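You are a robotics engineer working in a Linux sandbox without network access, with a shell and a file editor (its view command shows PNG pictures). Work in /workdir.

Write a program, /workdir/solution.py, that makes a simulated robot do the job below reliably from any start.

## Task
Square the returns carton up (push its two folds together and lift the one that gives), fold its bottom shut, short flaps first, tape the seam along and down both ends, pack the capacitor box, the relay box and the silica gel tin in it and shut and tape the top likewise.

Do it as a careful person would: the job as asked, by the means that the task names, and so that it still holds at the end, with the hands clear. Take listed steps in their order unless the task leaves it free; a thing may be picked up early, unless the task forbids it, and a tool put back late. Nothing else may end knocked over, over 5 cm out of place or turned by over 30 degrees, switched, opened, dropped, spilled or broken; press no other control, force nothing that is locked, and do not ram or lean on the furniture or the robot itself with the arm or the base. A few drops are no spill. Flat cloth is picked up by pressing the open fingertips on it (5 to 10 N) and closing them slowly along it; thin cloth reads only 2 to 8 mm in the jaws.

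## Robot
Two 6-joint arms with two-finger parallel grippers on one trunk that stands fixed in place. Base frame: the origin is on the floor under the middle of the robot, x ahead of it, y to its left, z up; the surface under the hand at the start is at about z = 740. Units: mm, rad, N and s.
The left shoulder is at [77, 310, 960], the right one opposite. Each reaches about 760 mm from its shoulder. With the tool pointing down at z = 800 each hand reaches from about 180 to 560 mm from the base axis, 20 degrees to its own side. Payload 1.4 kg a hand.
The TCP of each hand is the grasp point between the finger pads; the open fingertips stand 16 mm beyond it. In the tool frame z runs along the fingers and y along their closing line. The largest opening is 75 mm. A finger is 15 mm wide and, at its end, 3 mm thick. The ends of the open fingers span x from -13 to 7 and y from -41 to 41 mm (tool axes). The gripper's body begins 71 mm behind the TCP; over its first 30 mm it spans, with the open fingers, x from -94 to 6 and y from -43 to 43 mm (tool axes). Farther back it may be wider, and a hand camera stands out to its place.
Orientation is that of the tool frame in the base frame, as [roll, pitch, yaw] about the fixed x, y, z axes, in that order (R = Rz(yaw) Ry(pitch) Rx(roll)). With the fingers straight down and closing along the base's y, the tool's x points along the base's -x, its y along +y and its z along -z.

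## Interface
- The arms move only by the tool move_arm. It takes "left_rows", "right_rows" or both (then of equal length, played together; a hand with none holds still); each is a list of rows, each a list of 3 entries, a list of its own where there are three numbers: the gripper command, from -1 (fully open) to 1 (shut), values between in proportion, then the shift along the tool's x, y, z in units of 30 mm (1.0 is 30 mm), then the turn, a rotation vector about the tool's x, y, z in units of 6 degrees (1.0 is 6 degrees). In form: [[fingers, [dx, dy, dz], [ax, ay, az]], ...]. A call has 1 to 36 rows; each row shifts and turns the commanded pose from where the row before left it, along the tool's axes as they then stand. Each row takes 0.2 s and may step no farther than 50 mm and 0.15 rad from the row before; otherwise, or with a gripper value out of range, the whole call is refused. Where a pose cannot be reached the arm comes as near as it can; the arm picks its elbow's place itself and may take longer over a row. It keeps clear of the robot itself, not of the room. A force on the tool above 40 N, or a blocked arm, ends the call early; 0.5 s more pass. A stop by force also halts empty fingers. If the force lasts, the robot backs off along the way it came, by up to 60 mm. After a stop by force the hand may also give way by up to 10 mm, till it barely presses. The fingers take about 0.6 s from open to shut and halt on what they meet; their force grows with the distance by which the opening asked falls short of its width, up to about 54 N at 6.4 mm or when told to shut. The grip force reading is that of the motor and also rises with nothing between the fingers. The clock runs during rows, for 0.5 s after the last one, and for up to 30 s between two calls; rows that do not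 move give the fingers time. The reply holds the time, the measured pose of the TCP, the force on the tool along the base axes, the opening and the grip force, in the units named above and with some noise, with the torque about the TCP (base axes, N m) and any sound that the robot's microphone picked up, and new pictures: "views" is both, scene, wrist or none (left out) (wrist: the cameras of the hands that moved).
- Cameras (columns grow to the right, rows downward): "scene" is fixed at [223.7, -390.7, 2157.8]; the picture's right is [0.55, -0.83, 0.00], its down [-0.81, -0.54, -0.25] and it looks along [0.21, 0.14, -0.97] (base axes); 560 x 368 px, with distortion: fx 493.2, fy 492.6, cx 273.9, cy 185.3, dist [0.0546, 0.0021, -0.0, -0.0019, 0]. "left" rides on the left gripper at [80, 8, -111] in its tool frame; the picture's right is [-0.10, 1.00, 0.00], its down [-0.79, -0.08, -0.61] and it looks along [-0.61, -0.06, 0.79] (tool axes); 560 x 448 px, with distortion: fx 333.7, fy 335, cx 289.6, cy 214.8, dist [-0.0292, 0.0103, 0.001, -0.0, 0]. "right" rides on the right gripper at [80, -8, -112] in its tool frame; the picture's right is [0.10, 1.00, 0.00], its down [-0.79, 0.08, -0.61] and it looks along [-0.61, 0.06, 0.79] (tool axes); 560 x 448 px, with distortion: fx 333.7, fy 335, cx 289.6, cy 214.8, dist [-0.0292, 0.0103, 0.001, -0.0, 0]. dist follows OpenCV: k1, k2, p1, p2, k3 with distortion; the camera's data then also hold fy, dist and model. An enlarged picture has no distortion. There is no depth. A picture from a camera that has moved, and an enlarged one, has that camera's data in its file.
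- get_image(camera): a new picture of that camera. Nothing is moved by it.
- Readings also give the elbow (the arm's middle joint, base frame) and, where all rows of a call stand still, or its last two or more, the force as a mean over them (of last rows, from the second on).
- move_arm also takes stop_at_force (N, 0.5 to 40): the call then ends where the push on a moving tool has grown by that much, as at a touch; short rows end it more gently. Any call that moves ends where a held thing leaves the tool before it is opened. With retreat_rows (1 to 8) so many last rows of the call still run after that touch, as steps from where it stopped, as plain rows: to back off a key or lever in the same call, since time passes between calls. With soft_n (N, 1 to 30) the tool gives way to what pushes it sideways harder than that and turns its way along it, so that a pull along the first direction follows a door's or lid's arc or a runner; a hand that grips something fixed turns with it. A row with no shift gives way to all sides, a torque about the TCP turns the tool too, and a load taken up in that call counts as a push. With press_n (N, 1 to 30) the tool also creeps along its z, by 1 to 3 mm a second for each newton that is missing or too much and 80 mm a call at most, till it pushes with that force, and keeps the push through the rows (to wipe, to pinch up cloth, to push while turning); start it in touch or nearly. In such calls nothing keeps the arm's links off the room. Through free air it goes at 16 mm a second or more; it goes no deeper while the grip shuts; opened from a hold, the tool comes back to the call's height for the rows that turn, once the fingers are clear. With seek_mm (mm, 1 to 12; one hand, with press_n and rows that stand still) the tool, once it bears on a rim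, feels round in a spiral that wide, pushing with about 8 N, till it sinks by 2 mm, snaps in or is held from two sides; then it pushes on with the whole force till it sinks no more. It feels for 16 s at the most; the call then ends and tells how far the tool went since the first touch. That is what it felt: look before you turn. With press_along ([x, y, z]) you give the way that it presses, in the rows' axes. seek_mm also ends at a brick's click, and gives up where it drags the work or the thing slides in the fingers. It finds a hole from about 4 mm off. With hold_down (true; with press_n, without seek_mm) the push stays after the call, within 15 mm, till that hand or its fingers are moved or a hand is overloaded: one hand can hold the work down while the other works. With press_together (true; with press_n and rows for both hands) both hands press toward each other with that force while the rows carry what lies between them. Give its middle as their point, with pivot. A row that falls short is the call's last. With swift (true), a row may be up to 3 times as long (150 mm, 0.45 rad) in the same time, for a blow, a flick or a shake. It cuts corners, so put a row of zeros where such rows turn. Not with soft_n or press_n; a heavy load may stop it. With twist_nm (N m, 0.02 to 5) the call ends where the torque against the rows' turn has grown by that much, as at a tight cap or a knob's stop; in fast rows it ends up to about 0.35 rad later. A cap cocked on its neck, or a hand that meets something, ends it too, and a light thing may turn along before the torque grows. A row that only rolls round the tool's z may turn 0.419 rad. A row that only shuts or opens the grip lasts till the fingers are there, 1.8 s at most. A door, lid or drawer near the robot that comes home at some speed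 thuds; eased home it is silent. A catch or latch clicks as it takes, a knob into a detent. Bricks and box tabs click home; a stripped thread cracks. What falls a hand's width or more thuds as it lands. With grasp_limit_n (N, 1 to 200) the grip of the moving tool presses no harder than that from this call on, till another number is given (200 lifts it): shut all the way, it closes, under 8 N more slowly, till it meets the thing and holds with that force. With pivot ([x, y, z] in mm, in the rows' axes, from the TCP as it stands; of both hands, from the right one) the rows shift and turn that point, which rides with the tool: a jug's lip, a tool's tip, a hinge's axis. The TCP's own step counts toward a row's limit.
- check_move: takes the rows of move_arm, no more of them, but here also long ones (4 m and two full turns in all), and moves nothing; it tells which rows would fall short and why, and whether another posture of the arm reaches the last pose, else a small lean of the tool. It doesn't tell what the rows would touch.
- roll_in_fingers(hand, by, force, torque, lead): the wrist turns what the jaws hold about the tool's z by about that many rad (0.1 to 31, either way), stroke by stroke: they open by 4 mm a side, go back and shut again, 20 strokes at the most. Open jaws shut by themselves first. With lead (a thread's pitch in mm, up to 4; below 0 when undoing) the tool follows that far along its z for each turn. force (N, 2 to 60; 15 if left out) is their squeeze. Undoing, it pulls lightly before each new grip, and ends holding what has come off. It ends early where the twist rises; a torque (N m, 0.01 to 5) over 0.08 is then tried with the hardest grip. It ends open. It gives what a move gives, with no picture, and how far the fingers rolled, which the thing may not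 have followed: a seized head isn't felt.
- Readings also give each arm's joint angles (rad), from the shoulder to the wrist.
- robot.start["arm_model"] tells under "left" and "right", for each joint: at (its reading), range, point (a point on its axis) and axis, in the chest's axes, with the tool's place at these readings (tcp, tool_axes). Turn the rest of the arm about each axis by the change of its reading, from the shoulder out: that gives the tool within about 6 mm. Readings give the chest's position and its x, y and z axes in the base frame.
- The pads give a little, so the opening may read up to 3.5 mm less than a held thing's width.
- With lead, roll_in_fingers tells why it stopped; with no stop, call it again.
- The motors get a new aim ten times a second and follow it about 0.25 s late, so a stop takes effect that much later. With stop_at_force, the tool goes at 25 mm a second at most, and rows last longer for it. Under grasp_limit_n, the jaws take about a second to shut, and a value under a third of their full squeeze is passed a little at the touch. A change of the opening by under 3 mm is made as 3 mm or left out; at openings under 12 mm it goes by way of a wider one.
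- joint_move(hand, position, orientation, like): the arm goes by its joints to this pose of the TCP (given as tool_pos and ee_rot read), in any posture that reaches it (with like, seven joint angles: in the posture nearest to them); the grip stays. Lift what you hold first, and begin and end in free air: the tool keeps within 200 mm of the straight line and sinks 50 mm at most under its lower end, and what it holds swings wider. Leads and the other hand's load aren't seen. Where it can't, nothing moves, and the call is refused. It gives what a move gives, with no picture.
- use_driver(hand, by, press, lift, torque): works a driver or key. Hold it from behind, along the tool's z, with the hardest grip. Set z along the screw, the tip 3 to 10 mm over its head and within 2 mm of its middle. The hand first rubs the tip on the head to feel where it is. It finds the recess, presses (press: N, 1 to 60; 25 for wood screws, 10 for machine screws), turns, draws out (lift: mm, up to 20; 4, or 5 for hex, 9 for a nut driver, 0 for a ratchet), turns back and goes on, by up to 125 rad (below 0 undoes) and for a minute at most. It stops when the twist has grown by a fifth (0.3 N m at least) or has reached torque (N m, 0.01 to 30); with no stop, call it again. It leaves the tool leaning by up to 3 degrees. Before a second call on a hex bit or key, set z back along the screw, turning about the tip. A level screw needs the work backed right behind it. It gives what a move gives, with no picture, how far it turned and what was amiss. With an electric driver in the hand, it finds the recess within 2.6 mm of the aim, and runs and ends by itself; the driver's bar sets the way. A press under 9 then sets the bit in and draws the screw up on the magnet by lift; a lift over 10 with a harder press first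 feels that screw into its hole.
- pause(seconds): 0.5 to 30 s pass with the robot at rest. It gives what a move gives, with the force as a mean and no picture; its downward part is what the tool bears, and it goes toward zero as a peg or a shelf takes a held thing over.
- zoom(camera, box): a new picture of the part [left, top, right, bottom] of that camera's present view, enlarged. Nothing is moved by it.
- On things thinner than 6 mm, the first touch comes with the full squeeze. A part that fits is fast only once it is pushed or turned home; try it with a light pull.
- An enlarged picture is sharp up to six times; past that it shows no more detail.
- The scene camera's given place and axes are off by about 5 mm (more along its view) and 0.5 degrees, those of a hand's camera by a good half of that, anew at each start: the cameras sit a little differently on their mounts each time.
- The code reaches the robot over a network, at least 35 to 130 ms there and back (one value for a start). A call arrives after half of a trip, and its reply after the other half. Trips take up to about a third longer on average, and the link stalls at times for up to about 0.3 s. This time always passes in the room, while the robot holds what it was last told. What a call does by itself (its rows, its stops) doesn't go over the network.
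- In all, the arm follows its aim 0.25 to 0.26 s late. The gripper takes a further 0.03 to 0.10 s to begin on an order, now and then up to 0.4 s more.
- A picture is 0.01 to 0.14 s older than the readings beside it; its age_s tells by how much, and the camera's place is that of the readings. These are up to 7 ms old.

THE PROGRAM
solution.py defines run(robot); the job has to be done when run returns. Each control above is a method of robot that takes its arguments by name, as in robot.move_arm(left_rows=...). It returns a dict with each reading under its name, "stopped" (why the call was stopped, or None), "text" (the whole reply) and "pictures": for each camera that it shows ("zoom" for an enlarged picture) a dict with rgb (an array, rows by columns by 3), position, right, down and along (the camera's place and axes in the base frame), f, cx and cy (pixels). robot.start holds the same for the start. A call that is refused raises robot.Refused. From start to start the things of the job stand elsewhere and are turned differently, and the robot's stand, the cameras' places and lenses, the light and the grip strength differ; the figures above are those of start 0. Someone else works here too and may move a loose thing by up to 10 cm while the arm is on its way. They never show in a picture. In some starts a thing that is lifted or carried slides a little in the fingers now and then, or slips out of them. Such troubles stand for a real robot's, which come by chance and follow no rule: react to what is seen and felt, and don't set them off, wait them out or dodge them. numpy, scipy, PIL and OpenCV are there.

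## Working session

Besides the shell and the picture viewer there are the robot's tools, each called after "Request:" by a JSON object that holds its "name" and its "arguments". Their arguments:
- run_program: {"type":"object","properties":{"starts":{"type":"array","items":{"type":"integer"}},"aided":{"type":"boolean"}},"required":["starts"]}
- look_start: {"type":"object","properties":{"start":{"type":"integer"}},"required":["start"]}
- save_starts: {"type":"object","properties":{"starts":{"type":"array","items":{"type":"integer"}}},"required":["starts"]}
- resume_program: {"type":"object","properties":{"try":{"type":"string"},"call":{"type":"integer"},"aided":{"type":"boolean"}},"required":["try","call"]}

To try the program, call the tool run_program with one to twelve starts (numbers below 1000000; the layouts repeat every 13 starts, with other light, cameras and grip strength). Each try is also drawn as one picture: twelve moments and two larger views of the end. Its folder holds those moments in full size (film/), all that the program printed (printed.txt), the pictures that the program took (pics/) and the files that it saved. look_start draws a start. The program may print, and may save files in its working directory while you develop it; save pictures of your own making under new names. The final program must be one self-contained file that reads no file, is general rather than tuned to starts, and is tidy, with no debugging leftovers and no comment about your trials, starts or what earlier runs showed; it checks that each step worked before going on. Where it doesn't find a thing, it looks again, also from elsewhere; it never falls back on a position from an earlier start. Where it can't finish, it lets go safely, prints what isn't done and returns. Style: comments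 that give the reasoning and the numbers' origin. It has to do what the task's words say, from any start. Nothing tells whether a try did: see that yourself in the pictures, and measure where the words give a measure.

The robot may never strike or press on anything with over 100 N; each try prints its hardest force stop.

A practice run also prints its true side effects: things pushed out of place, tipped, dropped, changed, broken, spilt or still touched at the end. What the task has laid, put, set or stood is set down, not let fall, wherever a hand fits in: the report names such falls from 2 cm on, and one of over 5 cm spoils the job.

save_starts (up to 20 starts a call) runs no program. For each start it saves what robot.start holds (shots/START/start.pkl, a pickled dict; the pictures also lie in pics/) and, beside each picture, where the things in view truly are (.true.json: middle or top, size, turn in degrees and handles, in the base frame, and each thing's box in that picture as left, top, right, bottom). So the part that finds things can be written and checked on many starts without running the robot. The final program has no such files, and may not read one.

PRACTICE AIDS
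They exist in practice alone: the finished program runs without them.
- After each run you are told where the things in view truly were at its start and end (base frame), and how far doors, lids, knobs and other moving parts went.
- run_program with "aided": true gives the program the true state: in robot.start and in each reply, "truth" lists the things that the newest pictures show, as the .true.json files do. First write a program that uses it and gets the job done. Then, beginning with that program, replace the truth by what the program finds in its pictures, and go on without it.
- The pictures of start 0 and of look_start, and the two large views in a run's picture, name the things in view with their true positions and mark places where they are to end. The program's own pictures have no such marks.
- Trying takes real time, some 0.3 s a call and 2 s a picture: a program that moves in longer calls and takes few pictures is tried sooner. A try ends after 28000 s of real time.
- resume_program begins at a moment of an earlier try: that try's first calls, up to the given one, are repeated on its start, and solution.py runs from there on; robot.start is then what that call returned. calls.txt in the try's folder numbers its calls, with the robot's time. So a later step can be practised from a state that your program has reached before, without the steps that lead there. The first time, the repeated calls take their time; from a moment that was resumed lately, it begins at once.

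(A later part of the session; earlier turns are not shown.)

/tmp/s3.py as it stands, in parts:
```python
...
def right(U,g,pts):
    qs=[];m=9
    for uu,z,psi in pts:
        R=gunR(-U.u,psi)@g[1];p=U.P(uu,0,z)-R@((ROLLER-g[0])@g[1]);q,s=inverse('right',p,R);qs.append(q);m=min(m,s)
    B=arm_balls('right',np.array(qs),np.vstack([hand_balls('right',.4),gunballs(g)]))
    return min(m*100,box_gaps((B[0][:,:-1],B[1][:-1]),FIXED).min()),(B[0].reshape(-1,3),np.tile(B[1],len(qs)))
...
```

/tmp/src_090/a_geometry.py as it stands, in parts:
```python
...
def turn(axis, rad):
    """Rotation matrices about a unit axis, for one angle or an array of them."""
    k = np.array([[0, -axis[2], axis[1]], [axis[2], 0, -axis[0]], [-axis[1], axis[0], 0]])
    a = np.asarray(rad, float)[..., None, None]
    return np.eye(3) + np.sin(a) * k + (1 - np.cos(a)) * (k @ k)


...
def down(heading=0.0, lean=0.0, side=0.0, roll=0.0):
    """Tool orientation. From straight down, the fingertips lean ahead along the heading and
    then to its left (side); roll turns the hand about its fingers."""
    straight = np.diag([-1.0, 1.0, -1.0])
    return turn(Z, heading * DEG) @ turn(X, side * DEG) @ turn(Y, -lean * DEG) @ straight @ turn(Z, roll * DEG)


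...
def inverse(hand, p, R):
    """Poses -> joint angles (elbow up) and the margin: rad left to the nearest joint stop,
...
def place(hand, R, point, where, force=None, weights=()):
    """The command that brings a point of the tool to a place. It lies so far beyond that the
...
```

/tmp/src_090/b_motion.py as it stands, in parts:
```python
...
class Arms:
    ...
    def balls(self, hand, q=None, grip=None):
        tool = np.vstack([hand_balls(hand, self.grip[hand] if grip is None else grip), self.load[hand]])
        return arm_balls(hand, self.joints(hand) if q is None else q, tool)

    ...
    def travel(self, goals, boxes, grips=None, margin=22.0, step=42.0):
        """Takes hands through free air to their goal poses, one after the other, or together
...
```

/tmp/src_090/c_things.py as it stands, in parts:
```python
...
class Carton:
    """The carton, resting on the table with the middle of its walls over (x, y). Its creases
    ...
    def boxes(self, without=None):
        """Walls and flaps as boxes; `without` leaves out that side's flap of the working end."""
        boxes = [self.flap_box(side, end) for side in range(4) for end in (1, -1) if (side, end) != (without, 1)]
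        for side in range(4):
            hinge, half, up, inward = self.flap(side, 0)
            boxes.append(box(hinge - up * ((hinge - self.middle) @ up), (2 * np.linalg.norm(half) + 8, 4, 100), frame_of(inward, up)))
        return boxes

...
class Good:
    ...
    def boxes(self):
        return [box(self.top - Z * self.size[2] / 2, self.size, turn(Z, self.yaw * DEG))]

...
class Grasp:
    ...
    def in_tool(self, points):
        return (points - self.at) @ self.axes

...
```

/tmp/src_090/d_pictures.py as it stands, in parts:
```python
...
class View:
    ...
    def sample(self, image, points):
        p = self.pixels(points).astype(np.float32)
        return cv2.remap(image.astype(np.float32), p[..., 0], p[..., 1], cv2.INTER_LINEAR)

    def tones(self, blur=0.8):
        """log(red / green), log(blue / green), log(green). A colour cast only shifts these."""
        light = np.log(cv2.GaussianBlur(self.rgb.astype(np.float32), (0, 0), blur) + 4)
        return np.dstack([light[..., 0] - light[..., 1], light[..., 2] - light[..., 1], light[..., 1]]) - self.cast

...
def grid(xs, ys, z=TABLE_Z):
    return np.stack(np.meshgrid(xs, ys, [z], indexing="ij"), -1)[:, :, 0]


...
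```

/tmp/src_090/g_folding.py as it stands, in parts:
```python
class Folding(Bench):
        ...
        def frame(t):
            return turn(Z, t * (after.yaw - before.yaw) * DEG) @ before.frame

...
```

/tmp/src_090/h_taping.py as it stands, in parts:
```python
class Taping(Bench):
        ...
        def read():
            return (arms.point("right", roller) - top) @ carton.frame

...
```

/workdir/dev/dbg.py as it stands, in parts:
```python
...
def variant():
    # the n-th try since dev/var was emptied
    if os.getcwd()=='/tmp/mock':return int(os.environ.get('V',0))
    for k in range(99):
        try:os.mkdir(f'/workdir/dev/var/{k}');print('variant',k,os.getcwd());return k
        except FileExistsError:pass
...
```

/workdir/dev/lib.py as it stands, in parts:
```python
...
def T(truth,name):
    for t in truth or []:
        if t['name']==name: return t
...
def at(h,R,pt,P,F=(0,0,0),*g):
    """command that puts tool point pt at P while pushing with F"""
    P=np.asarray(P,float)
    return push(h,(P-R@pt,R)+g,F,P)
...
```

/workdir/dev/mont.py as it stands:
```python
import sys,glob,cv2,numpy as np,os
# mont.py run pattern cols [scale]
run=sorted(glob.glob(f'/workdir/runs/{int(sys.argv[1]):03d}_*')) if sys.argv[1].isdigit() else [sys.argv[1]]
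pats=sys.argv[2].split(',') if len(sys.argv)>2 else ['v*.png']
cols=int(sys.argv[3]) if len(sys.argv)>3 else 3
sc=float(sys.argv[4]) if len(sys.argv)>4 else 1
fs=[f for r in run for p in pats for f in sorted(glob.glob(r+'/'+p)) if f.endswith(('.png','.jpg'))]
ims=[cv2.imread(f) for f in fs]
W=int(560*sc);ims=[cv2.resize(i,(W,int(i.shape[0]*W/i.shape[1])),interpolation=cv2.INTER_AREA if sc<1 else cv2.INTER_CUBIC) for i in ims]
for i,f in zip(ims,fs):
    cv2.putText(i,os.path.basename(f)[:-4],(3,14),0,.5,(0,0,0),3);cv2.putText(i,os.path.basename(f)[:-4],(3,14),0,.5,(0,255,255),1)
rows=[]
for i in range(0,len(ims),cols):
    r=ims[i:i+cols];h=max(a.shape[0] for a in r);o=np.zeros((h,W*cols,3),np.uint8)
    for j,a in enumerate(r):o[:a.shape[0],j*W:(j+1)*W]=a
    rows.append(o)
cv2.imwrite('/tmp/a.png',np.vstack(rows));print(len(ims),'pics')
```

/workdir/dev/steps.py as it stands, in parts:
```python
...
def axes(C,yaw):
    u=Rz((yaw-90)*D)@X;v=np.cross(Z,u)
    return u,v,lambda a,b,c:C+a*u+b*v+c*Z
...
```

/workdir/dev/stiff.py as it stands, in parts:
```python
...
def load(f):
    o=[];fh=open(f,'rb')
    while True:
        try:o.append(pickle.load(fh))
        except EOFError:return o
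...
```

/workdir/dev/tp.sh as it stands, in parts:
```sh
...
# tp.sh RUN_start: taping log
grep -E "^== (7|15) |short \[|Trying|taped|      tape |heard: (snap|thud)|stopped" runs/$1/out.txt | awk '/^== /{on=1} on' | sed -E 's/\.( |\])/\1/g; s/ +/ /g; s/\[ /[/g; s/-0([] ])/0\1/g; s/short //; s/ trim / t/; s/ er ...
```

```bash
cd /workdir; cat > dev/gt.py <<'E'
# true place of the gun's roller on the true carton
import numpy as np
from scipy.optimize import least_squares
from scipy.spatial.transform import Rotation as Ro
HANDLE=np.array([-93.,-22.,0.])
def carton_true(c,w):
    th=np.radians(w['left wall'] if 'left wall' in w else w['right wall'] if 'right wall' in w else 180-w.get('back wall',90))
    a=np.radians(c['yaw']);u=np.array([np.cos(a),np.sin(a),0]);v=np.cross([0,0,1],u);c0=np.array(c['centre'])
    return [c0+85*np.cos(th)*u+s*87*np.sin(th)*v for s in(1,-1)]
def gun_true(g,G0):
    c=np.array(g['centre']);h=np.array(g['handles'][0])-c
    def res(w):
        G=Ro.from_rotvec(w).as_matrix()@G0;x=G[:,0];a=np.radians(g['yaw'])
        return np.r_[G@HANDLE-h,(np.degrees(np.arccos(G[2,2]))-g['tilt'])*1.5,100*(x[0]*np.sin(a)-x[1]*np.cos(a)),w*8]
    s=least_squares(res,np.zeros(3));return c,Ro.from_rotvec(s.x).as_matrix()@G0,np.abs(s.fun[:5]).max()
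def line(g,c,w,p,R,mid,yaw,axes,at):
    m=min(carton_true(c,w),key=lambda q:np.linalg.norm((q-mid)[:2]));y=(c['yaw']+90-yaw+90)%180-90+yaw
    u=np.array([np.sin(np.radians(y)),-np.cos(np.radians(y)),0]);F=np.c_[u,np.cross([0,0,1],u),[0,0,1]]
    cg,G,r=gun_true(g,R@axes.T);top=np.r_[m[:2],c['centre'][2]+53];ro=cg+G@[139,-49,0];L=F.T@G
    rd=p+R@axes.T@(np.array([139,-49,0])-at)
    return f"roller{np.round((ro-top)@F).astype(int)} true-read{np.round((ro-rd)@F).astype(int)} sw{np.degrees(np.arctan2(L[0,0],-L[2,0])):.0f} tilt{np.degrees(np.arcsin(L[2,2])):.0f} skew{np.degrees(np.arcsin(L[0,2])):.0f} C{np.round((m-mid)@F)[:2].astype(int)} y{y-yaw:.0f} r{r:.0f}"
E
cat > /tmp/t1.py <<'E'
import sys,json,re;sys.path.insert(0,'/workdir/dev')
from gt import *
from dbg import *
L=open('/workdir/runs/%s/out.txt'%sys.argv[1]).read().split('\n');first=1
for i,l in enumerate(L):
    if l.startswith('RAW'):
        d=json.loads(l[4:]);g=d['g'][0]
        if first:first=0;print(turn(Z,-g['yaw']*DEG)@(vec(*g['handles'][0])-g['centre']))
        nxt=re.sub(r'\.( |\])',r'\1',re.sub(' +',' ',L[i+1]))
        print(line(g,d['c'],d['w'],np.array(d['p']),np.array(d['R']),np.array(d['mid']),d['yaw'],TAPING.axes,TAPING.at),'|',nxt.split('short')[0][:16],nxt.split('F')[-1].split('trim')[0][:14],nxt[-3:])
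E
python3 /tmp/t1.py 093_start106
```

```text
[-93.4 -17.6   0. ]
roller[ 294 -105 -161] true-read[ 17 306 106] sw-89 tilt89 skew1 C[-6  4] y-1 r3 |  tape:81 t=443 | =[-4 5 25] w=4 7.7
roller[ 293 -108 -161] true-read[ 17 306 106] sw-89 tilt89 skew1 C[-4  8] y-1 r3 |  fit v028_fit C(  fit v028_fit  095
roller[159  15 -50] true-read[-12  21   9] sw-13 tilt-5 skew-2 C[-4  8] y-1 r0 |  [172 -64 -8]   [1 2 1]  ] 0
roller[141  10 -56] true-read[-9 21  8] sw-12 tilt-5 skew-3 C[-4  8] y-1 r0 |  [146 -64 -8]   [2 1 0]  ] 0
roller[133  15 -51] true-read[-4 21  8] sw-12 tilt-6 skew-3 C[-4  8] y-1 r0 |  [136 -64 -8]   [6 0 1]  ] 0
roller[131  15 -50] true-read[-6 23  9] sw-12 tilt-6 skew-5 C[-4  8] y-1 r0 |  [136 -62 -8]   [6 1 1]  ] 0
roller[132  11 -39] true-read[-5 22  9] sw-12 tilt-6 skew-4 C[-4  8] y-1 r0 |  [136 -50 -8]   [ 4 -0 -1]  ] 1
roller[132   8 -28] true-read[-6 20  9] sw-12 tilt-6 skew-3 C[-4  8] y-1 r1 |  [136 -38 -8]   [ 3 0 -1]  ] 2
roller[133   9 -16] true-read[-5 20  8] sw-12 tilt-6 skew-4 C[-4  8] y-1 r0 |  [136 -26 -8]   [ 3 0 -1]  ] 2
roller[131  10  -4] true-read[-6 22  9] sw-12 tilt-6 skew-4 C[-4  8] y-1 r0 |  [136 -14 -8]   [ 4 0 -1]  ] 3
roller[126  10  11] true-read[-5 21  9] sw-13 tilt-6 skew-4 C[-4  8] y-1 r1 |  [136 -3 -8]   [ 2 -1 1]  ] 4
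roller[82  2 27] true-read[-10  22   6] sw-6 tilt-5 skew-4 C[-4  8] y-1 r2 |  [110 22 0]   [2 1 2]  ] 4
roller[83  4 18] true-read[-9 23  7] sw-4 tilt-6 skew-5 C[-4  8] y-1 r2 |  [110 12 2]   [1 0 4]  ] 4
roller[88 11 18] true-read[-11  25   8] sw-4 tilt-6 skew-4 C[-4  8] y-1 r2 |  [110 12 2]   [0 0 6]  ] 5
roller[82  5 17] true-read[-10  12   5] sw3 tilt-4 skew3 C[-4  8] y-1 r2 |  [90 12 8]   [1 1 5]  ] 5
roller[62  1 17] true-read[-10  13   5] sw4 tilt-4 skew3 C[-4  8] y-1 r1 |  [68 12 8]   [2 1 6]  ] 6
roller[35 -1 16] true-read[-10  12   3] sw4 tilt-4 skew5 C[-4  8] y-1 r2 |  [46 12 8]   [3 0 6]  ] 7
roller[14 -4 17] true-read[-10  10   3] sw4 tilt-4 skew5 C[-4  8] y-1 r1 |  [25 12 8]   [2 1 6]  ] 8
roller[17 -3 16] true-read[-12  11   3] sw5 tilt-4 skew5 C[-4  8] y-1 r1 |  [25 12 8]   [-0 -1 3]  ] 8
roller[37  2 16] true-read[-11  12   3] sw5 tilt-4 skew7 C[-22   5] y-4 r1 |  roll_tape:159 t =[ 0 0 -1] -1]
roller[37  2 16] true-read[-11  12   3] sw5 tilt-4 skew7 C[-22   5] y-4 r1 |  roll_tape:160 t =[-3 9 26] 26]
roller[35  4 17] true-read[-14  10   3] sw4 tilt-3 skew7 C[-22   2] y-4 r1 |  | heard: rip  | heard: rip rip
roller[ 2  7 16] true-read[-10  13   2] sw7 tilt-4 skew6 C[-22   2] y-4 r1 |  [ 0 12 12]   [1 1 6]   10
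roller[-26   5  15] true-read[-12  13  -1] sw15 tilt-4 skew9 C[-22   2] y-4 r1 |  [-25 12 21]   [1 1 7]   11
roller[-44   8  15] true-read[-9 17 -1] sw25 tilt-5 skew7 C[-22   2] y-4 r1 |  [-50 12 30]   [-0 0 7]   12
roller[-63   5  14] true-read[-8 17 -2] sw33 tilt-4 skew9 C[-22   2] y-4 r1 |  [-72 12 38]   [-0 0 6]   13
roller[-83   3  12] true-read[-7 19 -3] sw41 tilt-4 skew8 C[-21   1] y-4 r1 |  [-94 12 46]   [ 0 -1 6]   14
roller[-96   3  11] true-read[-5 20 -4] sw49 tilt-3 skew9 C[-21   1] y-4 r1 |  [-112 12 52]   [ 1 -1 8]   15
roller[-110    3   11] true-read[-5 21 -4] sw50 tilt-3 skew8 C[-21   1] y-4 r1 |  [-126 12 52]   [ 2 -1 6]   15
roller[-120    3   10] true-read[-6 22 -4] sw50 tilt-3 skew9 C[-21   1] y-4 r0 |  [-135 12 52]   [ 1 -1 5]   16
roller[-129    2   10] true-read[-7 21 -5] sw49 tilt-3 skew8 C[-21   1] y-4 r0 |  [-144 12 52]   [ 2 -1 6]   16
roller[-159    0  -14] true-read[-7 22 -5] sw44 tilt-3 skew9 C[-21   1] y-4 r0 |  [-153 12 52]   [ 1 -0 -0]   16
roller[-147   -2  -19] true-read[-10  22  -7] sw48 tilt-2 skew9 C[-21   1] y-4 r1 |  [-142 -8 52]   [-2 1 1]   16
roller[-144    2  -11] true-read[-10  25  -6] sw50 tilt-3 skew5 C[-9  4] y-2 r1 |  [-136 -8 52]   [-2 -1 0]   16
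roller[-145    9  -15] true-read[-11  23  -7] sw49 tilt-3 skew6 C[-9  4] y-2 r1 |  [-136 -10 52]   [-5 -0 1]   17
roller[-144   12  -26] true-read[-10  24  -5] sw49 tilt-4 skew6 C[-9  4] y-2 r1 |  [-136 -22 52]   [-4 0 2]   18
roller[-145   12  -39] true-read[-12  25  -6] sw48 tilt-4 skew7 C[-9  4] y-2 r1 |  [-136 -34 52]   [-5 0 1]   18
roller[-145   10  -49] true-read[-12  23  -6] sw47 tilt-4 skew7 C[-9  4] y-2 r0 |  [-136 -46 52]   [-6 0 2]   19
roller[-143   11  -60] true-read[-10  25  -5] sw48 tilt-4 skew7 C[-9  4] y-2 r1 |  [-136 -58 52]   [-5 -0 2]   19
roller[-144   11  -70] true-read[-11  25  -6] sw48 tilt-4 skew7 C[-9  4] y-2 r1 |  [-136 -66 52]   [-6 0 1]   19
roller[-208   -1   44] true-read[-12  16  -6] sw20 tilt-3 skew5 C[-9  4] y-2 r1 |  [-205 50 22]   [-0 -0 -1]   19
roller[-206   -3   45] true-read[-13  16  -5] sw20 tilt-3 skew4 C[-12   9] y-1 r1 | RAW {"g": [{"nam RAW {"g": [{"n 15}
roller[183  -2  50] true-read[-13  13   2] sw7 tilt-4 skew3 C[-12   9] y-1 r1 |  [190 45 12]   [-1 -1 -1]   19
roller[ 308 -110 -160] true-read[ 11   0 -74] sw-90 tilt90 skew-0 C[-5  4] y0 r2 |  tape 0.51 [1.4   tape 0.51 [1. .4]
```

```bash
cd /workdir; sed -i 's/HANDLE=np.array(\[-93.,-22.,0.\])/HANDLE=np.array([-93.4,-17.6,0.])/; s/\[139,-49,0\]/[142,-43,0]/g' dev/gt.py; python3 /tmp/t1.py 093_start106 | sed -n '4p;6p;9p;12,20p;24,30p;33p;38p;41,44p' | cut -c1-100; grep RAW runs/093_start106/out.txt | python3 -c "
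import sys,json
for l in list(sys.stdin)[8:24]:
    g=json.loads(l[4:])['g'][0];print(g['yaw'],g['tilt'],g['foot_top_z'],end='; ')"
```

```text
roller[170  10 -58] true-read[-6 16  5] sw-10 tilt-5 skew2 C[-4  8] y-1 r0 |  [172 -64 -8]   [1 2 1]
roller[144   8 -59] true-read[ 1 13  4] sw-10 tilt-6 skew2 C[-4  8] y-1 r1 |  [136 -64 -8]   [6 0 1]
roller[142   1 -36] true-read[ 0 13  5] sw-10 tilt-6 skew2 C[-4  8] y-1 r0 |  [136 -38 -8]   [ 3 0 -
roller[137   3   3] true-read[ 1 14  5] sw-10 tilt-6 skew2 C[-4  8] y-1 r1 |  [136 -3 -8]   [ 2 -1 1
roller[93 -7 21] true-read[-5 13  3] sw-4 tilt-4 skew4 C[-4  8] y-1 r1 |  [110 22 0]   [2 1 2]  ] 4
roller[93 -2 12] true-read[-5 17  4] sw-2 tilt-5 skew1 C[-4  8] y-1 r0 |  [110 12 2]   [1 0 4]  ] 4
roller[98  4 12] true-read[-7 18  5] sw-3 tilt-5 skew2 C[-4  8] y-1 r0 |  [110 12 2]   [0 0 6]  ] 5
roller[94  8 13] true-read[-5 15  4] sw5 tilt-5 skew1 C[-4  8] y-1 r0 |  [90 12 8]   [1 1 5]  ] 5
roller[74  4 14] true-read[-5 15  3] sw6 tilt-5 skew2 C[-4  8] y-1 r1 |  [68 12 8]   [2 1 6]  ] 6
roller[47  2 13] true-read[-5 16  2] sw6 tilt-5 skew3 C[-4  8] y-1 r1 |  [46 12 8]   [3 0 6]  ] 7
roller[25  0 13] true-read[-4 13  2] sw6 tilt-4 skew4 C[-4  8] y-1 r1 |  [25 12 8]   [2 1 6]  ] 8
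roller[29  0 13] true-read[-6 14  2] sw7 tilt-4 skew4 C[-4  8] y-1 r0 |  [25 12 8]   [-0 -1 3]  ] 8
roller[14 10 13] true-read[-5 16  1] sw9 tilt-5 skew5 C[-22   2] y-4 r0 |  [ 0 12 12]   [1 1 6]   10
roller[-13   7  14] true-read[-6 15 -1] sw18 tilt-4 skew9 C[-22   2] y-4 r0 |  [-25 12 21]   [1 1 7]
roller[-31  10  16] true-read[-3 18  0] sw28 tilt-5 skew7 C[-22   2] y-4 r0 |  [-50 12 30]   [-0 0 7
roller[-50   7  17] true-read[-2 18  0] sw36 tilt-4 skew9 C[-22   2] y-4 r0 |  [-72 12 38]   [-0 0 6
roller[-71   5  17] true-read[-1 20  0] sw44 tilt-4 skew8 C[-21   1] y-4 r0 |  [-94 12 46]   [ 0 -1 
roller[-85   4  17] true-read[ 0 22  0] sw52 tilt-3 skew9 C[-21   1] y-4 r1 |  [-112 12 52]   [ 1 -1
roller[-99   5  17] true-read[ 0 22  0] sw53 tilt-3 skew9 C[-21   1] y-4 r0 |  [-126 12 52]   [ 2 -1
roller[-147    2   -8] true-read[-1 24 -2] sw47 tilt-3 skew9 C[-21   1] y-4 r0 |  [-153 12 52]   [ 1
roller[-133   13  -33] true-read[-6 26 -3] sw51 tilt-4 skew7 C[-9  4] y-2 r0 |  [-136 -34 52]   [-5 
roller[-133   12  -64] true-read[-5 26 -2] sw50 tilt-4 skew7 C[-9  4] y-2 r1 |  [-136 -66 52]   [-6 
roller[-195    0   44] true-read[-5 17 -6] sw23 tilt-3 skew5 C[-9  4] y-2 r1 |  [-205 50 22]   [-0 -
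roller[-192   -1   45] true-read[-6 17 -5] sw22 tilt-3 skew4 C[-12   9] y-1 r1 | RAW {"g": [{"nam RA
roller[196   0  47] true-read[-7 15  1] sw10 tilt-4 skew3 C[-12   9] y-1 r0 |  [190 45 12]   [-1 -1 
98.0 96 [874.0, 1201.0]; 98.0 96 [886.0, 1212.0]; 99.0 96 [900.0, 1228.0]; 83.0 94 [929.0, 1248.0]; 65.0 95 [924.0, 1238.0]; 66.0 95 [923.0, 1238.0]; -7.0 95 [926.0, 1248.0]; -12.0 95 [926.0, 1249.0]; -13.0 95 [926.0, 1249.0]; -14.0 94 [926.0, 1249.0]; -18.0 94 [926.0, 1250.0]; -18.0 94 [926.0, 1250.0]; -18.0 94 [926.0, 1250.0]; -19.0 94 [926.0, 1250.0]; -23.0 95 [925.0, 1253.0]; -34.0 94 [924.0, 1259.0]; 
```

```bash
cd /workdir; sed -i 's/\[142,-43,0\]/[139,-49,0]/g' dev/gt.py; cat > /tmp/t2.py <<'E'
import re,glob
for f in sorted(glob.glob('/workdir/runs/0[89]*/out.txt')):
    s='';n=0
    for l in open(f):
        m=re.match(r'\s+\[(.*?)\] short .* (\d+)$',l)
        if m:
            u,h,_=[int(float(x)) for x in m[1].split()];k=int(m[2])
            if (u,h)==(172,-64):s='';n=k
            if k!=n and k: s+=f' {h}' if abs(u)==136 else f' u{u}' if u<-100 or u>100 else '.'
            n=k
        if 'taped' in l and s:print(f.split('/')[-2],s,'|',l.split('taped')[1].strip()[:30]);s=''
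E
python3 /tmp/t2.py
```

```text
090_start106  -50 -38 -14 -3 u110......... u-112 u-126 -10 | 1.0 [10, 56]
090_start106  -50 -38 -14 -3 u110..... -8 | 1.0 [7, 55]
090_start107  -38 -26 -14 u110....... u-162 -8 -34 -46 | 0.7777777777777778 [60, 61]
090_start107  -38 -26 -3 u110....... u-112 u-126 u-153 -8 | 1.0 [60, 60]
090_start111  -38 -26 -3 u110......... u-112 u-135 -8 -22 -46 | 0.6944444444444444 [52, 52]
090_start111  -38 -26 -22 -46 | 0.8564814814814815 [55, 116]
090_start112  -50 -38 -14 u110........ u-126 -8 -22 -46 | 1.0 [60, 54]
090_start113  -50 -38 -14 -3 u110........ | 0.8657407407407407 [0, 47]
093_start106  -50 -38 -14 -3 u110........ u-112 u-135 -10 -22 -46 | 1.0 [50, 55]
```

```bash
cd /workdir; for s in 111 107 113; do grep -nE "taped|fit v" runs/090_start$s/out.txt | grep -B1 taped | cut -c1-110; done; grep -E "      tape " runs/090_start111/out.txt | cut -c1-130
```

```text
272:   fit v034_fit C(451,-174,y43,p90,s86) 0.015
278:      taped 0.6944444444444444 [52, 52]
--
358:   fit v044_fit C(483,-183,y53,p90,s86) 0.010
364:      taped 0.8194444444444444 [55, 46]
--
462:   fit v056_fit C(515,-177,y68,p90,s85) 0.015
468:      taped 0.9490740740740741 [55, 0]
--
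569:   fit v068_fit C(495,-177,y63,p90,s86) 0.013
575:      taped 0.8564814814814815 [55, 116]
264:   fit v032_fit C(438,-198,y46,p90,s86) 0.028
270:      taped 0.7777777777777778 [60, 61]
--
389:   fit v045_fit C(434,-192,y42,p90,s89) 0.028
395:      taped 1.0 [60, 60]
286:   fit v036_fit C(455,-191,y50,p90,s86) 0.037
292:      taped 0.8657407407407407 [0, 47]
      tape 0.56 [0.6 0.7 0.7 0.8 0.9 0.9 1.  1.  1.  1.1 1.1 1.1 1.1 1.1 1.1 1.1 1.1 1.1 1.1 1.1 1.1 1.1]
      tape 0.74 [1.6 1.6 1.6 1.6 1.6 1.5 0.7 0.7 0.7 0.7 0.8 0.8 0.8 0.8]
      tape 0.79 [0.7 1.5 1.5 1.5 1.5 1.6 0.9 0.8 0.8 0.8 0.8 0.8 0.8 0.8]
      tape 0.56 [0.8 0.8 0.9 0.9 1.  1.  1.1 1.1 1.1 1.1 1.1 1.1 1.1 1.1 1.1 1.1 1.1 1.1 1.1 1.1 1.1 1. ]
      tape 0.74 [1.7 1.7 1.7 1.6 1.7 1.7 0.8 0.8 0.8 0.7 0.7 0.8 0.8 0.8]
      tape 0.77 [0.6 1.2 1.2 1.2 1.4 1.4 0.8 0.8 0.8 0.8 0.8 0.8 0.8 0.8]
      tape 0.55 [0.9 1.  1.  1.  1.  1.1 1.1 1.1 1.1 1.1 1.1 1.1 1.1 1.2 1.2 1.1 1.1 1.1 1.1 1.1 1.1 1.1]
      tape 0.74 [1.5 1.5 1.6 1.7 1.7 1.7 0.8 0.8 0.8 0.7 0.7 0.8 0.8 0.8]
      tape -0.13 [-0.2 -0.2 -0.4 -0.3 -0.1 -0.1 -0.1 -0.1 -0.1 -0.1 -0.1 -0.1 -0.1 -0. ]
      tape 0.55 [0.8 0.9 0.9 1.  1.  1.  1.1 1.1 1.1 1.1 1.1 1.1 1.1 1.1 1.1 1.1 1.1 1.1 1.1 1.1 1.1 1.1]
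      tape 0.74 [1.5 1.6 1.7 1.7 1.6 1.7 0.8 0.8 0.7 0.7 0.7 0.8 0.8 0.8]
      tape 0.17 [0.5 0.7 0.7 0.7 0.7 0.7 0.7 0.7 0.8 0.8 0.8 0.7 0.5 0.1]
```

```bash
cd /workdir; python3 dev/mont.py runs '090_start111/v034_fit.jpg,090_start111/v068_fit.jpg,090_start107/v032_fit.jpg,090_start113/v036_fit.jpg' 2 0.9
```

```text
4 pics
```

View /tmp/a.png

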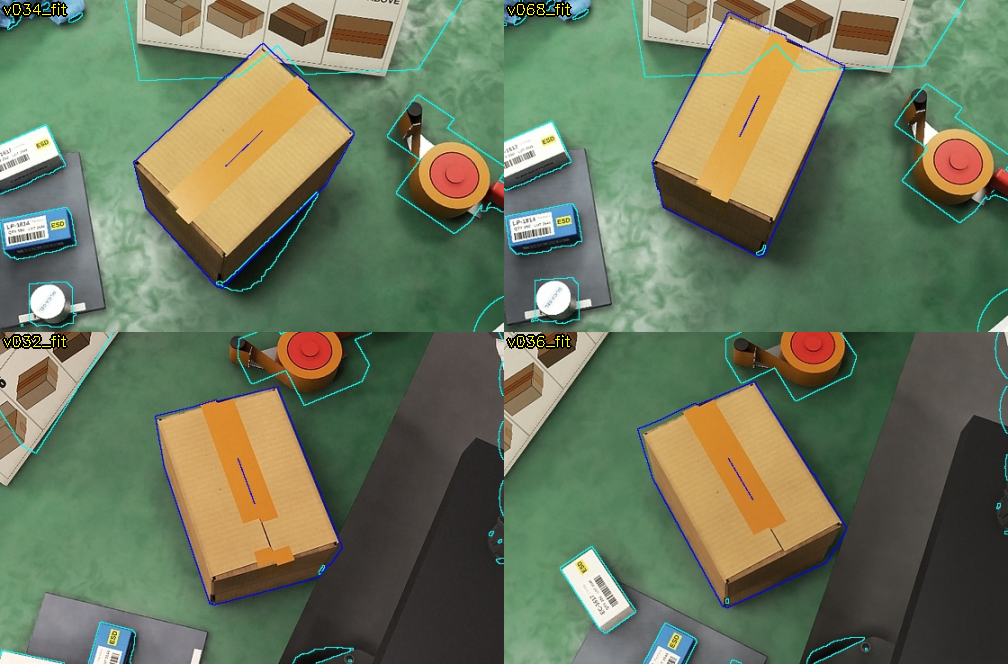

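```bash
cd /workdir; export OMP_NUM_THREADS=1; cat > /tmp/t3.py <<'E'
import sys;sys.path.insert(0,'/workdir/dev')
from dbg import *
np.set_printoptions(linewidth=200,precision=2,suppress=True)
for f,c in (('090_start111/v034_fit',(451,-174,43)),('090_start107/v032_fit',(438,-198,46))):
    v=pickle.load(open(f'runs/{f}.pkl','rb'));c=Carton(*c,flaps=SHUT,skew=86)
    t=v.sample(v.tones(),c.at(0,0,189)+grid(np.arange(-108.0,108),np.arange(-60.0,60),0)@c.frame.T)
    b=np.median(t[:,np.r_[:25,-25:0]],1);m=np.median(t[:,45:75],1);d=(m-b)[:130:9]
    print(d[:,0]-d[:,1]);print(d[:,2]);print((t[:,45:75,2].min(1)-m[:,2])[:130:9])
E
python3 /tmp/t3.py; grep -n "gun" runs/090_start110/out.txt | grep -v "^.*T " | head -8 | cut -c1-160;  ls runs/090_start1{10,14}/pics | grep -c . ; ls runs/090_start110 | head -80 | tr '\n' ' '
```

```text
[0.05 0.11 0.17 0.23 0.28 0.33 0.37 0.42 0.45 0.49 0.5  0.53 0.56 0.58 0.59]
[ 0.04  0.02 -0.   -0.02 -0.03 -0.05 -0.05 -0.07 -0.07 -0.09 -0.09 -0.1  -0.12 -0.14 -0.13]
[-0.02 -0.01 -0.02 -0.01 -0.01 -0.01 -0.01 -0.01 -0.01 -0.   -0.01 -0.01 -0.01 -0.01 -0.  ]
[ 0.73  0.06 -0.02 -0.02 -0.01  0.53  0.81  0.82  0.83  0.82  0.83  0.84  0.84  0.85  0.85]
[-0.21 -0.05  0.    0.01 -0.01 -0.18 -0.2  -0.21 -0.21 -0.2  -0.2  -0.2  -0.2  -0.21 -0.21]
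[-0.01 -0.47 -0.56 -0.56 -0.46 -0.06 -0.01 -0.01 -0.01 -0.01 -0.01 -0.01 -0.01 -0.01 -0.02]
156:  take_gun:15 t=407 | r [ 447 -481  813] e=[0 0 1] F=[-2  2  1] w=60.5
157:  take_gun:16 t=409 | r [ 449 -481  773] e=[ 1 -1  1] F=[0 0 0] w=60.5
158:  take_gun:17 t=411 | r [ 449 -481  763] e=[1 0 1] F=[-1  0  0] w=60.5
159:  take_gun:18 t=412 | r [ 448 -482  763] e=[ 1 -1  1] F=[-2  1  0] w=21.8
160:  take_gun:20 t=414 | r [ 437 -478  784] e=[-10   3  -6] F=[ 1  0 -6] w=21.8
161:  carry_gun:53 t=417 | r [ 408 -585  780] e=[-2 -5 -2] F=[-2  2 -4] w=21.6
163:  put_gun:28 t=419 | r [ 407 -581  770] e=[-3 -1 18] F=[-6 -3 29] w=21.6
165:  put_gun:29 t=422 | r [ 407 -586  778] e=[-3 -6 27] F=[ 1 -1 -1] w=59.8
240
calls.txt ck_1.idx ck_1.pkl ck_2.idx ck_2.pkl ck_3.idx ck_3.pkl ck_4.idx ck_4.pkl ck_5.idx ck_5.pkl ck_6.idx ck_6.pkl ck_7.idx ck_7.pkl film film.png log.pkl out.txt pics printed.txt solution.py v001_fit.jpg v001_fit.pkl v002_rim.jpg v002_rim.pkl v003_rim.jpg v003_rim.pkl v004_rim.jpg v004_rim.pkl v005_tip.jpg v005_tip.pkl v006_tip.jpg v006_tip.pkl v007_fit.jpg v007_fit.pkl v008_fit.jpg v008_fit.pkl v009_fit.jpg v009_fit.pkl v010_fit.jpg v010_fit.pkl v011_fit.jpg v011_fit.pkl v012_fit.jpg v012_fit.pkl v013_fit.jpg v013_fit.pkl v014_fit.jpg v014_fit.pkl v015_fit.jpg v015_fit.pkl v016_fit.jpg v016_fit.pkl v017_fit.jpg v017_fit.pkl v018_fit.jpg v018_fit.pkl v019_fit.jpg v019_fit.pkl v020_fit.jpg v020_fit.pkl v021_fit.jpg v021_fit.pkl v022_fit.jpg v022_fit.pkl v023_fit.jpg v023_fit.pkl v024_fit.jpg v024_fit.pkl v025_fit.jpg v025_fit.pkl v026_fit.jpg v026_fit.pkl v027_fit.jpg v027_fit.pkl v028_fit.jpg v028_fit.pkl v029_fit.jpg v029_fit.pkl 
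```

```bash
cd /workdir; grep -l "gun is not to be found\|gun is out of reach\|gun is not in the hand" runs/0[89]*/out.txt | while read f; do echo $f $(grep -c "not in the hand" $f) $(grep -c "to be found" $f) $(grep -c "gun is out of reach" $f); done; grep -E "^== 7|Trying|thud|travel|let_go|back_off" runs/090_start114/out.txt | tail -22 | cut -c1-130; ls runs/090_start114/pics | tail -5;  ls runs/092*/pics | tail -4
```

```text
runs/081_start77/out.txt 5 0 0
runs/090_start110/out.txt 0 0 3
runs/090_start114/out.txt 0 4 0
  back_off:29 t=557 | r [ 480 -576  886] e=[0 0 0] F=[-1  0  0]
  back_off:30 t=558 | r [ 480 -576  886] e=[0 0 0] F=[ 1 -1  0]
Trying to tape the bottom: the tape gun is not to be found.
  back_off:29 t=571 | l [314 233 986] e=[0 1 1] F=[ 0 -1 -1]
  back_off:30 t=572 | l [314 233 986] e=[0 1 1] F=[0 0 0]
  back_off:29 t=573 | r [ 386 -518  912] e=[0 0 0] F=[0 0 0]
  back_off:30 t=574 | r [ 386 -518  912] e=[0 0 0] F=[0 0 0]
Trying to tape the bottom: the tape gun is not to be found.
  back_off:29 t=586 | l [315 233 987] e=[0 0 1] F=[-1  0 -1]
  back_off:30 t=587 | l [315 233 987] e=[0 0 1] F=[-2  0 -1]
  back_off:29 t=588 | r [ 385 -518  912] e=[0 0 0] F=[0 0 1]
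  back_off:30 t=589 | r [ 385 -518  912] e=[0 0 0] F=[1 1 0]
Trying to tape the bottom: the tape gun is not to be found.
  back_off:29 t=600 | l [315 233 988] e=[0 0 1] F=[-1  0 -1]
  back_off:30 t=602 | l [315 233 988] e=[0 0 1] F=[0 0 0]
  back_off:29 t=602 | r [ 384 -517  911] e=[ 0  0 -1] F=[0 0 0]
  back_off:30 t=603 | r [ 384 -517  911] e=[ 0  0 -1] F=[0 0 1]
Trying to tape the bottom: the tape gun is not to be found.
  back_off:29 t=615 | l [316 232 989] e=[0 0 0] F=[-1  0 -2]
  back_off:30 t=616 | l [316 232 989] e=[0 0 0] F=[-2  0 -1]
  back_off:29 t=617 | r [ 384 -517  913] e=[0 0 0] F=[ 2 -1 -1]
  back_off:30 t=618 | r [ 384 -517  913] e=[0 0 0] F=[ 0 -1  1]
348_right.png
350_right.json
350_right.png
352_right.json
352_right.pngls: cannot access 'runs/092*/pics': No such file or directory
```

```bash
cd /workdir; ls runs/090_start114/pics/*.png | tail -7 | xargs -n1 basename | tr '\n' ' '; ls runs/090_start114/film; python3 - <<'E'
import cv2,glob,numpy as np
f=sorted(glob.glob('/workdir/runs/090_start114/pics/*right.png'))[-6:]
ims=[cv2.resize(cv2.imread(x),(420,336)) for x in f]
cv2.imwrite('/tmp/a.png',np.vstack([np.hstack(ims[:3]),np.hstack(ims[3:])]))
E
```

```text
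339_zoom.png 342_right.png 344_right.png 346_right.png 348_right.png 350_right.png 352_right.png 00_0s.png
01_13s.png
02_48s.png
03_71s.png
04_97s.png
05_140s.png
06_191s.png
07_248s.png
08_330s.png
09_416s.png
10_512s.png
11_618s.png
```

View /tmp/a.png

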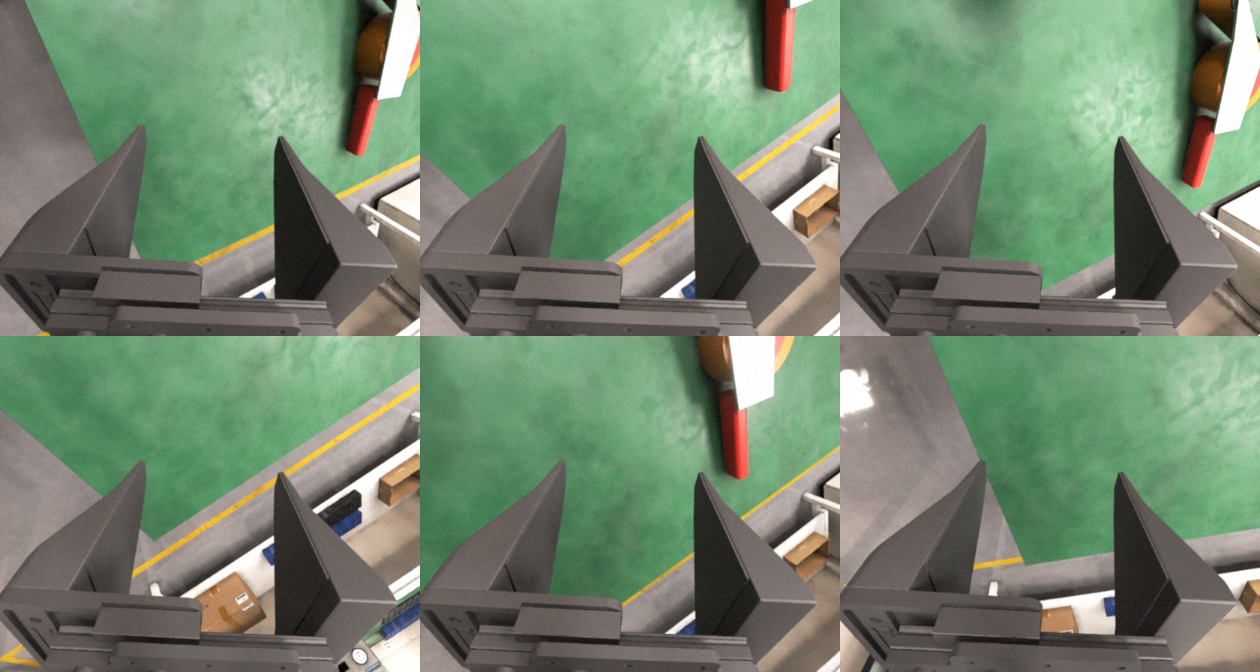

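```bash
cd /workdir; python3 - <<'E'
import cv2,glob,numpy as np
a=cv2.imread('/workdir/runs/090_start114/film/11_618s.png');print(a.shape)
b=cv2.imread('/workdir/runs/090_start110/film/'+sorted(__import__('os').listdir('/workdir/runs/090_start110/film'))[-1])
f=sorted(glob.glob('/workdir/runs/093_start106/pics/*right.png'));print(f)
c=cv2.imread(f[0]);d=cv2.imread(sorted(glob.glob('/workdir/runs/090_start110/pics/*right.png'))[0])
R=lambda x:cv2.resize(x,(600,400))
cv2.imwrite('/tmp/a.png',np.vstack([np.hstack([R(a),R(b)]),np.hstack([R(c),R(d)])]))
E
grep -n "truth\|gun" runs/090_start114/printed.txt | tail -2 | cut -c1-200
```

```text
(400, 640, 3)
['/workdir/runs/093_start106/pics/208_right.png', '/workdir/runs/093_start106/pics/228_right.png', '/workdir/runs/093_start106/pics/333_right.png']
```

View /tmp/a.png

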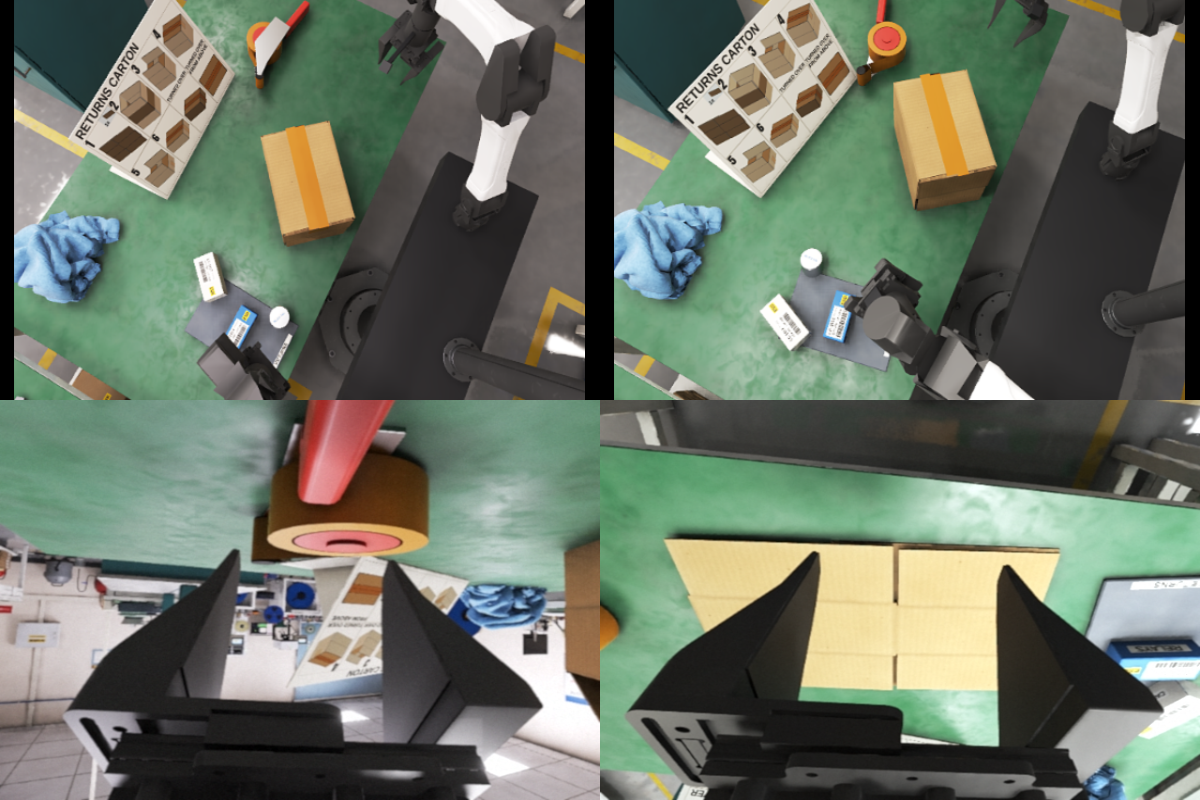

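```bash
cd /workdir; for s in 114 110; do grep -E -B2 -m1 "^Trying to tape" runs/090_start$s/out.txt | cut -c1-140; grep -nE "thud" runs/090_start$s/out.txt | head -3 | cut -c1-100; done; head -3 runs/090_start114/calls.txt; grep -n "def resumed" -A12 dev/dbg.py; grep -E "END|T end" runs/090_start11[04]/out.txt | cut -c1-200; grep -E "look t=" runs/090_start11[04]/out.txt | tail -n 30 | awk '{print $1,$3,$4}' | tail -22 | tr '\n' ';'
```

```text
       [190  45  12] short [-2.  1.  1.] F [-2. -1. -1.] trim [ 9.  0. -5.] err [ 20.  -0. -19.] 15
   | heard: thud stopped in row 22 (right hand): the held thing left the tool; the commanded pose is now the measured one
Trying to tape the bottom: an arm was stopped on its way.
242:   | heard: thud stopped in row 22 (right hand): the held thing left the tool; the commanded pos
       [190  45  12] short [-1.  2.  2.] F [-2. -1. -1.] trim [ 3.  0. -7.] err [-15.   0.  10.] 13
   | stopped in row 25 (right hand): the held thing left the tool; the commanded pose is now the measured one
Trying to tape the bottom: an arm was stopped on its way.
292:   | heard: thud stopped in row 24 (right hand): the held thing left the tool; the commanded pos
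1 3.5 s move_arm
2 3.6 s get_image
3 3.7 s get_image
25:def resumed(robot,run):
26-    a=Arms(robot);f=open(glob.glob(f'/workdir/runs/{run:03d}_*' if isinstance(run,int) else f'/workdir/runs/{run}')[0]+'/log.pkl','rb')
27-    try:
28-        while True:
29-            x=pickle.load(f);c,r=x[0],x[-1];g=x[1] if len(x)==3 else {h:1 for h in HANDS}
30-            if r['clock']<=robot.start['clock']+.3:a.command,a.grip=c,g
31-    except EOFError:pass
32-    return a
33-def one(a,tag,hs=HANDS):
34-    o=f"{tag} t={a.reading['clock']:.0f}"
35-    for h in hs:
36-        o+=f" | {h[0]} {np.round(a.point(h)).astype(int)} e={np.round(a.pose(h)[0]-a.command[h][0]).astype(int)} F={np.round(a.force(h)).astype(int)}"
37-        if .5<a.width(h)<74:o+=f" w={a.width(h)}"
runs/090_start110/out.txt:END t=686
runs/090_start110/out.txt:   T end KBF=90 cap[599 328 769]y-21t0 [ 383 -237  876] y39 t90 mid=[ 453. -185.] FBF=90 LBF=90 LW=88 rel[494 263 766]y-79t0 RBF=90 sil[611 190 769]y-178t14
runs/090_start114/out.txt:END t=618
runs/090_start114/out.txt:   T end KBF=89 cap[579 131 769]y138t7 [ 390 -237  876] y42 t90 mid=[ 455. -180.] FBF=90 LBF=90 LW=89 rel[448 200 766]y-92t0 RBF=90 sil[369 128 771]y-112t0
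runs/090_start110/out.txt: t=303 C(468,-207,y9,p90,s89);runs/090_start110/out.txt: t=325 C(448,-192,y8,p90,s89);runs/090_start110/out.txt: t=373 C(486,-183,y14,p90,s87);runs/090_start110/out.txt: t=401 C(446,-190,y42,p90,s87);runs/090_start110/out.txt: t=552 C(455,-191,y46,p90,s90);runs/090_start110/out.txt: t=577 C(450,-181,y39,p90,s90);runs/090_start110/out.txt: t=649 C(457,-189,y39,p90,s89);runs/090_start110/out.txt: t=660 C(457,-189,y39,p90,s89);runs/090_start110/out.txt: t=674 C(457,-189,y39,p90,s89);runs/090_start114/out.txt: t=70 C(407,-218,y-7,p0,s2);runs/090_start114/out.txt: t=126 C(403,-134,y-9,p0,s79);runs/090_start114/out.txt: t=161 C(436,-192,y10,p90,s70);runs/090_start114/out.txt: t=200 C(447,-191,y7,p90,s86);runs/090_start114/out.txt: t=234 C(464,-192,y5,p90,s84);runs/090_start114/out.txt: t=279 C(468,-198,y5,p90,s87);runs/090_start114/out.txt: t=339 C(465,-194,y5,p90,s88);runs/090_start114/out.txt: t=386 C(481,-192,y8,p90,s87);runs/090_start114/out.txt: t=412 C(455,-180,y39,p90,s87);runs/090_start114/out.txt: t=558 C(462,-179,y41,p90,s93);runs/090_start114/out.txt: t=574 C(463,-179,y41,p90,s92);runs/090_start114/out.txt: t=589 C(463,-179,y41,p90,s92);runs/090_start114/out.txt: t=603 C(463,-179,y41,p90,s92);
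```

```bash
cd /workdir; awk '$2>540 && $2<556' runs/090_start114/calls.txt | tr '\n' ';'; echo;  awk '$2>560 && $2<650' runs/090_start110/calls.txt | tail -n 12| tr '\n' ';'; grep -B1 -A1 "thud" runs/090_start110/out.txt | cut -c1-100| head -20; cat > /tmp/t4.py <<'E'
import sys;sys.path.insert(0,'/workdir/dev')
from dbg import *
np.set_printoptions(linewidth=200,precision=2,suppress=True)
job=pickle.load(open('runs/090_start114/ck_7.pkl','rb'))[0];a=job.arms
c=job.carton=Carton(455,-180,39,flaps=SHUT);g=job.gun=GUN_READY;job.held['right']=(g,TAPING);a.load['right']=TAPING.balls()
def pose(u,h,s):return place('right',c.frame@turn(Y,-s*DEG)@np.c_[-Z,X,-Y]@TAPING.axes,TAPING.in_tool(Gun.ROLLER),c.at(u,0,c.top()+h))
a.command['left']=(vec(300,400,1000),down(0))
for st in((190,45,12),(172,-62,-8)):
    a.command['right']=pose(*st);P=[];a.play=lambda paths,*x,**k:(P.extend(paths['right']),True)[1];a.travel({'right':g.pose(TAPING,28)},job.boxes())
    print(len(P))
    for i,(p,R) in enumerate(P):
        if i%4==0:print(i,p.round(),R[:,2],(p+R@TAPING.in_tool(0*X)).round(),inverse('right',p,R)[0])
E
python3 /tmp/t4.py
```

```text
236 543.1 s move_arm;237 547.9 s move_arm;238 553.8 s move_arm;239 554.8 s move_arm;240 555.8 s move_arm;
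274 619.8 s move_arm;275 622.3 s move_arm;276 623.7 s move_arm;277 625.4 s move_arm;278 627.0 s move_arm;279 633.9 s move_arm;280 635.9 s move_arm;281 644.6 s move_arm;282 645.6 s move_arm;283 646.6 s move_arm;284 649.4 s move_arm;285 649.4 s zoom;  take_gun:20 t=627 | r [ 409 -588  772] e=[-4 -5 -6] F=[ 1  0 -5] w=21.8
   | heard: thud stopped in row 24 (right hand): the held thing left the tool; the commanded pose is
Trying to tape the bottom: an arm was stopped on its way.
26
0 [ 569. -350. 1189.] [ 0.84  0.5  -0.22] [ 583. -372. 1130.] [-0.31  0.24  1.26  0.4   0.82 -0.4 ]
4 [ 563. -443. 1169.] [ 0.93  0.26 -0.26] [ 562. -448. 1104.] [-0.49  0.29  1.25  0.38  0.73 -0.03]
8 [ 553. -509. 1107.] [ 0.91  0.09 -0.41] [ 540. -491. 1047.] [-0.6   0.4   1.24  0.45  0.63  0.27]
12 [ 532. -556. 1032.] [ 0.81 -0.01 -0.59] [ 516. -515.  985.] [-0.69  0.52  1.25  0.56  0.53  0.54]
16 [ 503. -576.  951.] [ 0.64 -0.   -0.77] [ 492. -519.  924.] [-0.75  0.64  1.27  0.68  0.45  0.8 ]
20 [ 463. -584.  878.] [ 0.43  0.07 -0.9 ] [ 468. -521.  869.] [-0.81  0.76  1.29  0.82  0.37  1.07]
24 [ 413. -590.  810.] [ 0.21  0.17 -0.96] [ 437. -531.  811.] [-0.88  0.89  1.3   0.95  0.27  1.34]
25
0 [ 608. -379. 1068.] [ 0.77  0.58 -0.26] [ 611. -386. 1004.] [-0.38  0.51  1.32  0.22  0.98 -0.24]
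4 [ 620. -451. 1059.] [ 0.88  0.34 -0.31] [ 610. -442.  996.] [-0.47  0.59  1.21  0.23  0.79  0.12]
8 [ 603. -508. 1013.] [ 0.87  0.16 -0.46] [ 585. -477.  959.] [-0.56  0.66  1.19  0.34  0.65  0.43]
12 [ 568. -546.  953.] [ 0.76  0.07 -0.64] [ 551. -497.  916.] [-0.65  0.72  1.21  0.48  0.54  0.69]
16 [ 521. -568.  895.] [ 0.59  0.06 -0.81] [ 513. -507.  876.] [-0.72  0.78  1.24  0.65  0.45  0.93]
20 [ 463. -587.  849.] [ 0.38  0.09 -0.92] [ 474. -523.  844.] [-0.81  0.83  1.27  0.83  0.35  1.18]
24 [ 403. -588.  795.] [ 0.17  0.2  -0.97] [ 430. -530.  797.] [-0.89  0.92  1.31  0.96  0.26  1.37]
```

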